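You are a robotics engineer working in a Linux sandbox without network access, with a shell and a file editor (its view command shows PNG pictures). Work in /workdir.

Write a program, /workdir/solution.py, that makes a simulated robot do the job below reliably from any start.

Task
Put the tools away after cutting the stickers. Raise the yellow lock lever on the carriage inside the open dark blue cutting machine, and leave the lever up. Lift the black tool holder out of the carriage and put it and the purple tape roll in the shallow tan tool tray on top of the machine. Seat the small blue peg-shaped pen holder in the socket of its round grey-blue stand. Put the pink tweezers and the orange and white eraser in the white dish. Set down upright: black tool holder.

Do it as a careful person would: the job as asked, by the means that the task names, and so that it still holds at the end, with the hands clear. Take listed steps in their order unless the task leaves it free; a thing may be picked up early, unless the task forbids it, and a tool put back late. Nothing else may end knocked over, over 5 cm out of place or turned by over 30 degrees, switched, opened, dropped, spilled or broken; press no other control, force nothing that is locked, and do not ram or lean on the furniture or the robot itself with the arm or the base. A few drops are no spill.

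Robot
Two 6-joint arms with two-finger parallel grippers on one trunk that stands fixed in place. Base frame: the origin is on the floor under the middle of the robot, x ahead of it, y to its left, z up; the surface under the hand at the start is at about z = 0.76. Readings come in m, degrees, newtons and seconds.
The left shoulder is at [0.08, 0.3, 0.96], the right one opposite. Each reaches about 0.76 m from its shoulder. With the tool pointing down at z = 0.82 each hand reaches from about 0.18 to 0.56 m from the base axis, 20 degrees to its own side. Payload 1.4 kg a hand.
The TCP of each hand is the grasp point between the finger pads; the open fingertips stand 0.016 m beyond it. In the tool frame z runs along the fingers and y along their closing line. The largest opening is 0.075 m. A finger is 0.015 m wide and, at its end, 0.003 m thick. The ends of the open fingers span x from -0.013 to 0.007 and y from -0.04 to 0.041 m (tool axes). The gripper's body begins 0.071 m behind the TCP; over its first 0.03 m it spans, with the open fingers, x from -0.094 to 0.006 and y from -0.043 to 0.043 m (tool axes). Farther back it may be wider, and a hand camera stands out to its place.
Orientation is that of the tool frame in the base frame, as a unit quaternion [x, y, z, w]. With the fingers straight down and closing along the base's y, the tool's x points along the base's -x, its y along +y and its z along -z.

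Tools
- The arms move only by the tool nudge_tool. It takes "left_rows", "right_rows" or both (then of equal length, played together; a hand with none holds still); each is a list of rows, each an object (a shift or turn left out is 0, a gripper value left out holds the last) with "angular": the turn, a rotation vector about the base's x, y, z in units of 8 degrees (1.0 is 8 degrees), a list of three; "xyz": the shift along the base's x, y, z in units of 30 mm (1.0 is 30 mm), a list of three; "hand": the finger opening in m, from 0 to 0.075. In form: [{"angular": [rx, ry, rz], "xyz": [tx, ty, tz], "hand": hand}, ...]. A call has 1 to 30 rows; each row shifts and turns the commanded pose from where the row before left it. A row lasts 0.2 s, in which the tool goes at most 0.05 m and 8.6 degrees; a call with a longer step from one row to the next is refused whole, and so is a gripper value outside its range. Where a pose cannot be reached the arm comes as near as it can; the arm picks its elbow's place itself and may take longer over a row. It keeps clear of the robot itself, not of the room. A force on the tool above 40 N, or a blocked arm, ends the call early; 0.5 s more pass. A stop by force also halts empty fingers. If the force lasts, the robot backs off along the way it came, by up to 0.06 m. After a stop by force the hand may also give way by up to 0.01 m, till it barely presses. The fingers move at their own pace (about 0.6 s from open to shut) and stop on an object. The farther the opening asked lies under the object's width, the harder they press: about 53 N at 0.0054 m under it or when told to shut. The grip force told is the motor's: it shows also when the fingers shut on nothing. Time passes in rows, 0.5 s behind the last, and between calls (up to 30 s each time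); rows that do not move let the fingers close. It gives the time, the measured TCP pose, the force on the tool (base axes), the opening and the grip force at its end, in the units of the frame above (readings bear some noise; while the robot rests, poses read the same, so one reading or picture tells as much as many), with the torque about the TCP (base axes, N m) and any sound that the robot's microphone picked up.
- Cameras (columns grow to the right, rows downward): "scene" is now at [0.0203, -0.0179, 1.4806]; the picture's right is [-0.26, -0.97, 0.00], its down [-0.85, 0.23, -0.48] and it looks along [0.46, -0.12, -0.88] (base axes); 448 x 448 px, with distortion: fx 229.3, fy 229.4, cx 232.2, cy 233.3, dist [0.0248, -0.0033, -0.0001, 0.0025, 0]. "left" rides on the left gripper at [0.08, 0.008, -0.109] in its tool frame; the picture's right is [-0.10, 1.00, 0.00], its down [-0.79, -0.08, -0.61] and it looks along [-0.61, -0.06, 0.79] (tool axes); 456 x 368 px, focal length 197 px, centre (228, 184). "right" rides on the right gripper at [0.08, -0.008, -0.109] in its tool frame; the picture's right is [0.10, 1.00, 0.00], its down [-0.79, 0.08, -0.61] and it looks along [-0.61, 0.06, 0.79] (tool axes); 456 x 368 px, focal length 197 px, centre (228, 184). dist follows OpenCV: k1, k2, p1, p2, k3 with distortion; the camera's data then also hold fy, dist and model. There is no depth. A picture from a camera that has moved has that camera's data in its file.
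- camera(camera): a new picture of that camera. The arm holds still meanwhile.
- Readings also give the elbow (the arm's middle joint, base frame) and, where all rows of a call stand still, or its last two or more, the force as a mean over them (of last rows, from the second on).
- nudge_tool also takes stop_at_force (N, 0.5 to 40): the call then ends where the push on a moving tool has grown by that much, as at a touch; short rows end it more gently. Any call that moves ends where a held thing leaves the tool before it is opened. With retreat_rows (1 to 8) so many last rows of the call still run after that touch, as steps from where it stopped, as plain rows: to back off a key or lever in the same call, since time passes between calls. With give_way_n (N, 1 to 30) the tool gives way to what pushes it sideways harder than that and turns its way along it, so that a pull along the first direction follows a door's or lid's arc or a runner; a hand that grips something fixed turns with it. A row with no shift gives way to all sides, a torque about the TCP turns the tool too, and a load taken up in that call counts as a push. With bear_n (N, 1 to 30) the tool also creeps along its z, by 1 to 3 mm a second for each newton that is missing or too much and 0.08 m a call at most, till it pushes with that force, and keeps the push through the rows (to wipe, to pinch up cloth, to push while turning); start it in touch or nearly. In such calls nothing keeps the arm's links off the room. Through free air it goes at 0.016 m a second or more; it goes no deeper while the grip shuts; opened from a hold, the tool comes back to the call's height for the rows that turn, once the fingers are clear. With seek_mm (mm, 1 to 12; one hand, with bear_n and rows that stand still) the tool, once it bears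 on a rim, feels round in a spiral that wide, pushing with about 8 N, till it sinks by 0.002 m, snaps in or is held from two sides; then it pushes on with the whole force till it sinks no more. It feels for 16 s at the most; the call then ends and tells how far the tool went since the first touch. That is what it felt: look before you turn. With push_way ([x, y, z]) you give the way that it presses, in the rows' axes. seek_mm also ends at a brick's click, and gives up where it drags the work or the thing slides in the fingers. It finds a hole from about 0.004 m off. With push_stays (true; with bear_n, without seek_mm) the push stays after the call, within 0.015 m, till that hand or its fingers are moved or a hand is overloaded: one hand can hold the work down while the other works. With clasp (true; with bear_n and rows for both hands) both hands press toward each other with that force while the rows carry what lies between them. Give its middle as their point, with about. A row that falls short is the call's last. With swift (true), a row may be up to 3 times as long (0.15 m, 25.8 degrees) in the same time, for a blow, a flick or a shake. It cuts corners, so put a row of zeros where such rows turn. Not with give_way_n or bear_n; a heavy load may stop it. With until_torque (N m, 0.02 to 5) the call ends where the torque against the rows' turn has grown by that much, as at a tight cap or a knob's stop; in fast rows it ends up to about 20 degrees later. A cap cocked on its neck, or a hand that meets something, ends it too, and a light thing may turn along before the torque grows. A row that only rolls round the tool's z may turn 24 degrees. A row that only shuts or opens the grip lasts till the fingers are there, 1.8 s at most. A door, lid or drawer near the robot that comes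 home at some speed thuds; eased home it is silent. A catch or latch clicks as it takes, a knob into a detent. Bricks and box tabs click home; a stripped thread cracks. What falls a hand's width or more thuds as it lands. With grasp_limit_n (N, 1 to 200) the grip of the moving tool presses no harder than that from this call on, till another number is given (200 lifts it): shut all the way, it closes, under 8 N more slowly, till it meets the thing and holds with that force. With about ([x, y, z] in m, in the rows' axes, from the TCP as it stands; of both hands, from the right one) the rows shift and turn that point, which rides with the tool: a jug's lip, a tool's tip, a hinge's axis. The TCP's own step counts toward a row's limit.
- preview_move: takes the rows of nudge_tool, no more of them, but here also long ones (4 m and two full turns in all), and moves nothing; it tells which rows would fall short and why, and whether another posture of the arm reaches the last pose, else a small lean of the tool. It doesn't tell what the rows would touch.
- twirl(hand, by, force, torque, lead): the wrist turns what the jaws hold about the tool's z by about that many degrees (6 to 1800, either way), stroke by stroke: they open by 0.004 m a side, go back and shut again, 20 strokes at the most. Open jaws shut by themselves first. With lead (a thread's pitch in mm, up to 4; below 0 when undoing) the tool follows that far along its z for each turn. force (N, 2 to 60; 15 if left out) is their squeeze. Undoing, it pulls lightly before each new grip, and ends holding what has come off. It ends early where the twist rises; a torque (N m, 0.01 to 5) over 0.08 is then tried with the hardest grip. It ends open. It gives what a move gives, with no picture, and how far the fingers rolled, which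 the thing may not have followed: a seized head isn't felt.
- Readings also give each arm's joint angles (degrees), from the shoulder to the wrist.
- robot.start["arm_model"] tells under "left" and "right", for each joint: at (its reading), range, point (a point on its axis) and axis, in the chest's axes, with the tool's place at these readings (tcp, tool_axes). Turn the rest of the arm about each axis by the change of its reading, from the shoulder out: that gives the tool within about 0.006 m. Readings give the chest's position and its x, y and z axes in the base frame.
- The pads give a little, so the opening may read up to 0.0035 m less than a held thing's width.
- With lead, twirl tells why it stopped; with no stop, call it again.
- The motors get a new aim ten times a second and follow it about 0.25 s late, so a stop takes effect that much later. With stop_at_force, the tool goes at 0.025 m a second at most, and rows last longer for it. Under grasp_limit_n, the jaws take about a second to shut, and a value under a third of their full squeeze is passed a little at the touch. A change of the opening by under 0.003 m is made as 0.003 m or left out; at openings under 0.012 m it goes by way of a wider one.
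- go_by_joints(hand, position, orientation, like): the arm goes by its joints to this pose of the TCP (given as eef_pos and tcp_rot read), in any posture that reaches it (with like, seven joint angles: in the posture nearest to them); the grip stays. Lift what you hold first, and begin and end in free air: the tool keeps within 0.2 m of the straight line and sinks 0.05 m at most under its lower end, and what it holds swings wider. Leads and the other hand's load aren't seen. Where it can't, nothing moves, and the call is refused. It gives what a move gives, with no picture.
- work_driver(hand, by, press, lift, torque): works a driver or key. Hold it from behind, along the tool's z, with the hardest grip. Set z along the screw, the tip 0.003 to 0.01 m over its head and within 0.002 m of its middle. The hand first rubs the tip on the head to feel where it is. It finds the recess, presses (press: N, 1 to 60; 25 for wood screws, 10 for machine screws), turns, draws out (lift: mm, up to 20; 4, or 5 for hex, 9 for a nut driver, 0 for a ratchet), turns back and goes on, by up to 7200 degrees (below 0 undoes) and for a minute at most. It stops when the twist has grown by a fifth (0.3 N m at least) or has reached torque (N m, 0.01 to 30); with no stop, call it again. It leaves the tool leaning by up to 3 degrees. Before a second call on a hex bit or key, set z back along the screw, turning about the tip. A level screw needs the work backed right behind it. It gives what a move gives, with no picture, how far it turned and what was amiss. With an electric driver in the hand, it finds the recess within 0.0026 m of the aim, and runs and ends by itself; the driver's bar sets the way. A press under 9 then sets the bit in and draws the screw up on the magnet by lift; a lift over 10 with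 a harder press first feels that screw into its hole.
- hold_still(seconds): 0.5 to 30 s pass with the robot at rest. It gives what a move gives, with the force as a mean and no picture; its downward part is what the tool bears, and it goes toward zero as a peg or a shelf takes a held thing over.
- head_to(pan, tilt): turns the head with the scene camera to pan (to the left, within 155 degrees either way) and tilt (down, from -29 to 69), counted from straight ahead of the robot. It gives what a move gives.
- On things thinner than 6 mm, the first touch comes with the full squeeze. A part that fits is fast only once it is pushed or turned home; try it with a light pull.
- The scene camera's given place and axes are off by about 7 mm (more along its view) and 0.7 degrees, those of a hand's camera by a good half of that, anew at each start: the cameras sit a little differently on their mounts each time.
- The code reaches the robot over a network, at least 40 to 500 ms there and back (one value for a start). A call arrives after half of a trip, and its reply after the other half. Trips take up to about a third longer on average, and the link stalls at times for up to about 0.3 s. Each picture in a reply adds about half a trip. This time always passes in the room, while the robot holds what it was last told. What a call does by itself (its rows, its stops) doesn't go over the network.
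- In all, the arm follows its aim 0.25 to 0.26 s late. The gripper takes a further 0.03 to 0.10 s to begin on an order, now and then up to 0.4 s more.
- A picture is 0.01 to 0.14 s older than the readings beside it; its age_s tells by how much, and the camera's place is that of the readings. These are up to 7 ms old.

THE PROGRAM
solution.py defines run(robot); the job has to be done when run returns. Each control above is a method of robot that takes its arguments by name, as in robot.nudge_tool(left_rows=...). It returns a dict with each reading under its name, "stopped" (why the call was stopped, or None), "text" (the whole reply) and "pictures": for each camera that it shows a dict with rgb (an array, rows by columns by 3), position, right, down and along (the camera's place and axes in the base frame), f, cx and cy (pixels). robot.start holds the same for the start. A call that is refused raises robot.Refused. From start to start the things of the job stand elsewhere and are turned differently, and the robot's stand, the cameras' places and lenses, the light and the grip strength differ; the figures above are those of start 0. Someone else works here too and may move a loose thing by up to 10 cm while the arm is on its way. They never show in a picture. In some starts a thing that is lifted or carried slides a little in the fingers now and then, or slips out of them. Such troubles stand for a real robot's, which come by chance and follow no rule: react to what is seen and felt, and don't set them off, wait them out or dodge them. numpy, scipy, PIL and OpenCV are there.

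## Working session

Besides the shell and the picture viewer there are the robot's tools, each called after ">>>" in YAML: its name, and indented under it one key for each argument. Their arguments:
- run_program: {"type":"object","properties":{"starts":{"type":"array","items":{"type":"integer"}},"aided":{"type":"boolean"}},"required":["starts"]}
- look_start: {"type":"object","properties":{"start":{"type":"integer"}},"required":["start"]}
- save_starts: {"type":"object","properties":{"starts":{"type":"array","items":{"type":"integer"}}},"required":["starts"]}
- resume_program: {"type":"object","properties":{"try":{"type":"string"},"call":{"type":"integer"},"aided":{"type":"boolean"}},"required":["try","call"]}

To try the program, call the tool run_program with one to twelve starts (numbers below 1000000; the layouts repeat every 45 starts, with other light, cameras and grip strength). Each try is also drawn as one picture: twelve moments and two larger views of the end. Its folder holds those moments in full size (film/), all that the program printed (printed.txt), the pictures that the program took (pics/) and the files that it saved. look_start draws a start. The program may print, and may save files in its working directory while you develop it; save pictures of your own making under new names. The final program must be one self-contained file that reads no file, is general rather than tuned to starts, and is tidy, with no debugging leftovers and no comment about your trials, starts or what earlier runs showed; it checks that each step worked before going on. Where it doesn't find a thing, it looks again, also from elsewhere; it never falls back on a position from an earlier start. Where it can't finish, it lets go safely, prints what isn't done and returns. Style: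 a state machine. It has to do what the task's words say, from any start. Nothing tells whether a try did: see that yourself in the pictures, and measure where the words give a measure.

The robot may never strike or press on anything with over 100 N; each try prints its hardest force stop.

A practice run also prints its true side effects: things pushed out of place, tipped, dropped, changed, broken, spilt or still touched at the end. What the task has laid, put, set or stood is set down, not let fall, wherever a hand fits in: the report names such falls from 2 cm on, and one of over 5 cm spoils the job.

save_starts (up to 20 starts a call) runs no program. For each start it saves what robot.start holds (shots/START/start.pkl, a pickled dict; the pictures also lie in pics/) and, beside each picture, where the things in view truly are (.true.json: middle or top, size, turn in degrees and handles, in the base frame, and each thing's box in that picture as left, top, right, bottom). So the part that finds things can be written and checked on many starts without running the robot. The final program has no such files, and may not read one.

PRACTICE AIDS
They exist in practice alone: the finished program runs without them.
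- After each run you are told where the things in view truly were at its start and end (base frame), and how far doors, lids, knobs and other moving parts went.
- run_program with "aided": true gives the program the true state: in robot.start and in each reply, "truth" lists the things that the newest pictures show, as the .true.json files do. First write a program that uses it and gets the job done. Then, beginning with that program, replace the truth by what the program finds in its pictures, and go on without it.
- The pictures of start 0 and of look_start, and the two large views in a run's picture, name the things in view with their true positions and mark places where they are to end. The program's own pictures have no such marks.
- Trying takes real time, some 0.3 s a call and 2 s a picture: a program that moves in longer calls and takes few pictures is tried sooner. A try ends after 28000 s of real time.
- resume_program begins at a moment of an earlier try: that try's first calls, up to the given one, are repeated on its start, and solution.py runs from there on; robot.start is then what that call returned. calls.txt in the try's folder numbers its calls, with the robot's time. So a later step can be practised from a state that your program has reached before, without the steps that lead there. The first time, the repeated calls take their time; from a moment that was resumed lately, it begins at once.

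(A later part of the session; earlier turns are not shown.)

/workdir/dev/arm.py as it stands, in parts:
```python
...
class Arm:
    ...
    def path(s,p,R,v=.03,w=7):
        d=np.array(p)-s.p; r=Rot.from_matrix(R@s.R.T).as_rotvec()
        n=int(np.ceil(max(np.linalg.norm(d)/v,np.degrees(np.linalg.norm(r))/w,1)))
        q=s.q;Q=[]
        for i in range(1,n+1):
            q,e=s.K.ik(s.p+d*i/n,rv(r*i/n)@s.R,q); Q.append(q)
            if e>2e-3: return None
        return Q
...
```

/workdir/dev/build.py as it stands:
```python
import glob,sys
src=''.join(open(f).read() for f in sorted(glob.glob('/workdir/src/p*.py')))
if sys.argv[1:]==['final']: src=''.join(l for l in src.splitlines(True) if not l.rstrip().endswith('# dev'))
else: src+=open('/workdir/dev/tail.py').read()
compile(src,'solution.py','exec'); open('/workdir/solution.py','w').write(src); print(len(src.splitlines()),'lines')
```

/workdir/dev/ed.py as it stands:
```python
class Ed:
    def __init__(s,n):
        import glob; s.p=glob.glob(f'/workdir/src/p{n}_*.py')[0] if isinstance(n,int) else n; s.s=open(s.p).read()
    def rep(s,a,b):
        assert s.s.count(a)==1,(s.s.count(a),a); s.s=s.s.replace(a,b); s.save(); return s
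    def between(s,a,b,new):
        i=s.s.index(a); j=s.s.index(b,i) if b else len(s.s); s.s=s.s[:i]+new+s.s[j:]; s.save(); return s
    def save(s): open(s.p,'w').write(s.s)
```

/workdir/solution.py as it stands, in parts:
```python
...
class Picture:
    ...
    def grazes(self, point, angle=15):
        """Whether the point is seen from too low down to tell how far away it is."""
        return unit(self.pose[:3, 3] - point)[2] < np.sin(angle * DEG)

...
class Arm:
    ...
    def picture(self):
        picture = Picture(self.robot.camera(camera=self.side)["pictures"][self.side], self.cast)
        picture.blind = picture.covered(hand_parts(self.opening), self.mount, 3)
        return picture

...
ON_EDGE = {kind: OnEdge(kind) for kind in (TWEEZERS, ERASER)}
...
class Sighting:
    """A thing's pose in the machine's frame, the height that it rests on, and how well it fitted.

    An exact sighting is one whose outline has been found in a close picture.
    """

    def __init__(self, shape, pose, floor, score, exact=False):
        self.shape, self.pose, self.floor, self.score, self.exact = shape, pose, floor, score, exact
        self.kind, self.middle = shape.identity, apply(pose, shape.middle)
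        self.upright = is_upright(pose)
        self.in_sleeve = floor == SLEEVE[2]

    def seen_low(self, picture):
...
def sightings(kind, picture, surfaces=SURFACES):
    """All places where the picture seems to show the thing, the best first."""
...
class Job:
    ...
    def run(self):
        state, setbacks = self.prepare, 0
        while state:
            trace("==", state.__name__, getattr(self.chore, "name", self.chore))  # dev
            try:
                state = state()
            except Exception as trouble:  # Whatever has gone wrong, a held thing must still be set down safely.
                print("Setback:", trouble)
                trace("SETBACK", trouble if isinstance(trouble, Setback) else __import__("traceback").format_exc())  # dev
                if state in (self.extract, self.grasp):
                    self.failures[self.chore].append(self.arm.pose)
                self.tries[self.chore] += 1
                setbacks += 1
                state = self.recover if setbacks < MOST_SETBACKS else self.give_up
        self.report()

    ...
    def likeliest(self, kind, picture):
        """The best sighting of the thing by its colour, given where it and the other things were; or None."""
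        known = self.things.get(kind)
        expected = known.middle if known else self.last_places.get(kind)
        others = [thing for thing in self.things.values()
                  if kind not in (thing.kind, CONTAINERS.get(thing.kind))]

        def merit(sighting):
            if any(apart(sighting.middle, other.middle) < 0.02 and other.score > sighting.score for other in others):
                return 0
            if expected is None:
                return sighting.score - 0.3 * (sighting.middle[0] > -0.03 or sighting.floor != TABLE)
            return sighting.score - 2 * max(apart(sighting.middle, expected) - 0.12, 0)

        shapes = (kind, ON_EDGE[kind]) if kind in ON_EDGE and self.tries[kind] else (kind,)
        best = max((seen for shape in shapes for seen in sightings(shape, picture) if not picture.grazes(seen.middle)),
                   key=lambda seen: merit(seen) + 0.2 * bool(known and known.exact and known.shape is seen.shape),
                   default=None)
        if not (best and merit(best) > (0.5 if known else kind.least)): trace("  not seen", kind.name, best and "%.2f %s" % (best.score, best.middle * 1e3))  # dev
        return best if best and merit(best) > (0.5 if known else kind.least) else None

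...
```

```bash
cd /workdir && for s in 37 40 43; do echo "--- $s"; awk '/== approach tweezers/{f=1} /== approach eraser/{f=0} f' runs/050_start$s/out.txt | grep -v " look \|travelled\|stretch\|dish\|== survey\|== choose\|== recover\|sink" | sed 's/  */ /g' | cut -c1-110; done
```

```text
--- 37
236 469 == approach tweezers
239 480 saw tweezers 0.89* [-301 -217 763] hd 30 err [0.5 0.3]
239 480 plan right 2:30/29
241 484 saw tweezers 0.90* [-302 -217 764] hd 30 err [0.3 0.2]
241 484 == grasp tweezers
244 487 saw tweezers 0.93* [-303 -218 764] hd 30 err [-0.5 -0.7]
251 497 closing [ 0.2 -0.2 -0.1 0.7 -0.5 -1.8]
252 498 closed 9.2 [ 0.4 -0.3 -0. 0.8 -0.3 -1.9]
252 498 INJECT drop tweezers [-300.7 -216. 815.3]
253 504 SLIDE? tool xyz, tilt [21.1 4.7 36.5 -0.3] w 0.0
253 504 SETBACK the right arm was stopped: dropped
257 513 saw eraser 0.67 [-307 -393 766] hd 12 err [-0.5 -2. ]
257 513 saw tweezers 0.70 [-304 -213 763] hd 30 err [-0.2 1.3]
257 513 == approach tweezers
261 525 saw tweezers 0.88* [-303 -214 763] hd 29 err [1.1 0.1]
261 525 plan right 5:29/-10
263 531 saw tweezers 0.94* [-305 -213 763] hd 29 err [-0.6 0.6]
263 531 == grasp tweezers
266 535 saw tweezers 0.89* [-305 -213 762] hd 29 err [-0.7 0.9]
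271 543 closing [ 0. 0.1 -0. -0.1 -1.2 2.2]
272 544 closed 9.2 [-0.1 -0.1 0.4 0.3 -1. 2.1]
273 547 == carry tweezers
275 552 load err [-0.5 -1. 3.1] tilt est 17.6 true 18 w 9.2
275 552 == set_down tweezers
287 570 == check tweezers
290 575 doubtful []
293 582 saw eraser 0.69 [-307 -391 766] hd 21 err [-0.7 -0.5]
--- 40
189 388 == approach tweezers
192 397 saw tweezers 0.82* [-262 -261 763] hd -92 err [ 1.5 -1.8]
192 397 plan right 3:88/26
194 402 saw tweezers 0.90* [-263 -259 763] hd -92 err [0.5 0.4]
194 402 == grasp tweezers
197 405 saw tweezers 0.87* [-263 -258 763] hd -92 err [0.8 0.9]
201 411 closing [-0. 0.1 -0. 0. -0.6 -0.3]
202 412 closed 9.4 [-0. 0.1 -0. 0. -0.3 -0.3]
202 412 INJECT drop tweezers [-273.6 -246.7 820.5]
203 418 SLIDE? tool xyz, tilt [18.6 33. 41.8 -0.1] w 0.0
203 418 SETBACK the right arm was stopped: dropped
206 425 saw eraser 0.76 [-345 -290 766] hd 86 err [-0.3 -4. ]
206 425 saw tweezers 0.76 [-296 -244 763] hd 82 err [-1.3 12.5]
206 425 == approach tweezers
209 435 saw tweezers 0.86* [-294 -255 763] hd -99 err [0.9 0.6]
209 435 costs [4.8]
209 435 plan right 5:-99/20
212 444 saw tweezers 0.98* [-297 -256 765] hd -98 err [-2.1 0.4]
212 444 == grasp tweezers
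215 448 saw tweezers 0.92* [-297 -256 765] hd -98 err [-1.9 0.2]
229 466 closing [-0.1 0.9 0.4 0.5 -1.9 0.5]
230 467 closed 9.0 [-0. 1.1 0.4 1.4 -1.7 1.4]
231 470 == carry tweezers
233 478 heard : thud
stopped in row 5 (right hand): the held thing left th
233 478 SLIDE? tool xyz, tilt [ 75.9 130.3 102.6 -16.1] w 0.0
233 478 SETBACK the right arm was stopped: stopped in row 5 (right hand): the held thing left the tool; the co
236 484 saw eraser 0.77 [-345 -291 766] hd 81 err [ 0.4 -4.9]
236 484 saw tweezers 0.71 [-256 -323 763] hd -15 err [-0.4 -0.5]
236 484 == approach tweezers
239 492 saw tweezers 0.91* [-256 -322 763] hd -12 err [-0. 0.6]
239 492 plan right 3:-12/29
241 495 saw tweezers 0.89* [-255 -323 763] hd -13 err [ 0.6 -0.1]
241 495 == grasp tweezers
244 499 saw tweezers 0.93* [-255 -323 763] hd -13 err [ 1.4 -0.5]
251 508 closing [ 0. -0.2 -0.3 -1.8 -0. -0.3]
252 509 closed 9.4 [-0.1 -0.2 -0.3 -1.9 -0.6 -0.4]
253 512 == carry tweezers
255 517 load err [-1.6 -1.7 2.9] tilt est 16.7 true 17 w 9.4
255 517 == set_down tweezers
265 532 == check tweezers
268 536 doubtful []
271 542 saw eraser 0.78 [-345 -291 766] hd 87 err [-0.5 -4.6]
--- 43
176 393 == approach tweezers
179 408 saw tweezers 0.87* [-330 -40 763] hd -60 err [1.1 0.4]
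179 408 plan right 4:120/29
181 414 saw tweezers 0.85* [-335 -32 759] hd -61 err [-3.7 8.1]
181 414 == grasp tweezers
184 418 saw tweezers 0.84* [-333 -38 763] hd -61 err [-1.8 2.1]
190 429 closing [-0.1 0.2 -0.2 0.1 0.5 -0.6]
191 430 closed 9.2 [ 0. 0.1 -0.2 0.5 1.1 -0.2]
191 430 INJECT drop tweezers [-325.4 -31.6 810.8]
192 435 SLIDE? tool xyz, tilt [17.1 1.9 26.9 -0.1] w 0.0
192 435 SETBACK the right arm was stopped: dropped
196 447 saw eraser 0.68 [-257 -258 766] hd -129 err [-0.1 -0.3]
196 447 saw tweezers 0.77 [-332 -41 763] hd -66 err [-1.1 -2.6]
196 447 == approach tweezers
200 463 saw tweezers 0.84* [-335 -27 763] hd 118 err [-4.3 10.9]
200 463 costs [4.8]
200 463 plan right 5:-62/-10
202 471 saw tweezers 0.85* [-331 -38 763] hd -65 err [-0.4 0.1]
202 471 costs [4.5]
202 471 plan right 5:-65/-13
204 475 saw tweezers 0.95* [-331 -38 764] hd -65 err [-0.3 0.1]
204 475 == grasp tweezers
207 479 saw tweezers 0.93* [-331 -38 764] hd -65 err [0. 0.2]
217 494 closing [-0.6 0.9 0.6 2. 2.4 3.5]
218 495 closed 8.7 [-0.5 0.8 0.7 2.6 3.3 3.8]
219 497 SLIDE? tool xyz, tilt [ 0.9 -6.9 19. -1.4] w 0.0
219 497 SETBACK the right arm was stopped: stopped in row 2 (right hand): the held thing left the tool; the co
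224 511 saw eraser 0.68 [-256 -258 766] hd -123 err [ 0.8 -0.1]
224 511 saw tweezers 0.76 [-336 -33 763] hd -66 err [-0.9 -1.4]
224 511 == approach tweezers
228 528 saw tweezers 0.85* [-336 -33 765] hd -62 EDGE err [-0.7 -1.4]
228 528 == drag tweezers
228 528 drag right 75/25 [25. 43.3 0. ]
231 535 saw tweezers 0.80* [-336 -33 765] hd -63 EDGE err [-1.1 -0.7]
243 571 saw eraser 0.65 [-258 -257 766] hd -132 err [-1.1 0.5]
243 571 saw tweezers 0.76 [-304 16 763] hd -65 err [-0.4 -1.9]
243 571 == approach tweezers
247 588 saw tweezers 0.88* [-302 18 763] hd -63 err [1.6 0.4]
247 588 plan right 4:117/29
249 595 saw tweezers 0.87* [-303 17 763] hd -65 err [ 0.8 -0.6]
249 595 == grasp tweezers
252 599 saw tweezers 0.85* [-305 19 763] hd -65 err [-1.1 1.4]
262 614 closing [-0.7 0.6 -0.1 -1.6 -3.6 0.7]
263 615 closed 9.0 [-0.8 0.6 -0. -1.9 -3.6 1. ]
264 618 == carry tweezers
267 627 load err [-3.2 -5. 1.9] tilt est 17.2 true 15 w 9.0
267 627 == set_down tweezers
277 644 == check tweezers
280 649 doubtful []
283 654 saw eraser 0.67 [-256 -259 766] hd -117 err [ 1.3 -1.2]
```

```bash
cd /workdir && python - <<'E'
import sys
sys.path.insert(0,'dev')
from ed import Ed
e=Ed(7)
e.rep('''                if state in (self.extract, self.grasp):
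''','''                if state in (self.extract, self.grasp) and self.tries[self.chore]:  # A first mishap may be chance.
''')
e.rep('''        shapes = (kind, ON_EDGE[kind]) if kind in ON_EDGE and self.tries[kind] else (kind,)
        best = max((seen for shape in shapes for seen in sightings(shape, picture) if not picture.grazes(seen.middle)),
                   key=lambda seen: merit(seen) + 0.2 * bool(known and known.exact and known.shape is seen.shape),
                   default=None)
''','''        # After a mishap a flat thing may lie on its edge.
        shapes = (kind, ON_EDGE[kind]) if kind in ON_EDGE and self.tries[kind] else (kind,)
        sure_shape = known and known.exact and known.shape
        best = max((seen for shape in shapes for seen in sightings(shape, picture) if not picture.grazes(seen.middle)),
                   key=lambda seen: merit(seen) + 0.2 * (seen.shape is sure_shape), default=None)
''')
e=Ed(5)
e.rep('''    An exact sighting is one whose outline has been found in a close picture.
''','''    The shape is its kind, or that kind on edge. An exact sighting is one whose outline
    has been found in a close picture.
''')
E
echo '{"none":{}}' > dev/faults.json; cp -r src src_bak12; python dev/build.py final; awk 'length>120' solution.py | wc -l; grep -c "trace\|# dev" solution.py; python -m pyflakes solution.py 2>&1 | head; md5sum solution.py; cp solution.py /tmp/final_051.py; diff /tmp/final_044.py solution.py | grep -c '^[<>]'; sed -n 1,40p solution.py
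```

```text
2086 lines
0
1
python3.13: No module named pyflakes
b5e9db4ecc9e3d625af13b262e78b406  solution.py
79
"""Puts the tools of a sticker cutting machine away.

The head camera finds the machine and the loose things. The hands' cameras then measure, against
the machine's edges, where the hands truly are and where each thing lies. The class Job at the end
is the state machine that does the steps in their order:

    prepare -> survey -> choose -> unlock
                                -> approach -> extract or grasp -> carry -> seat or set_down -> check

The states hunt, drag and put_aside deal with things that are missing or lie badly. A step that
fails raises a Setback, which leads to recover and, if nothing helps, to give_up.
"""
from collections import Counter, defaultdict
from contextlib import suppress
from copy import copy
from itertools import product

import cv2
import numpy as np
from scipy.ndimage import gaussian_filter1d
from scipy.spatial.transform import Rotation

MM = 1e-3
DEG = np.pi / 180
UP = np.array([0.0, 0.0, 1.0])


# ---------------------------------------------------------------- geometry
# Poses are 4 x 4 matrices, twists are (turn, shift); both may come in batches.

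def unit(vector):
    vector = np.asarray(vector, float)
    return vector / (np.linalg.norm(vector, axis=-1, keepdims=True) + 1e-12)


def apart(one, other):
    """The level distance between two places."""
    return np.linalg.norm((one - other)[..., :2], axis=-1)
```

```bash
cd /workdir && grep -n "trace\|# dev" solution.py
```

```text
622:        if match.score < 0.8 or np.trace(doubt[:3, :3]) > DEG ** 2:
```

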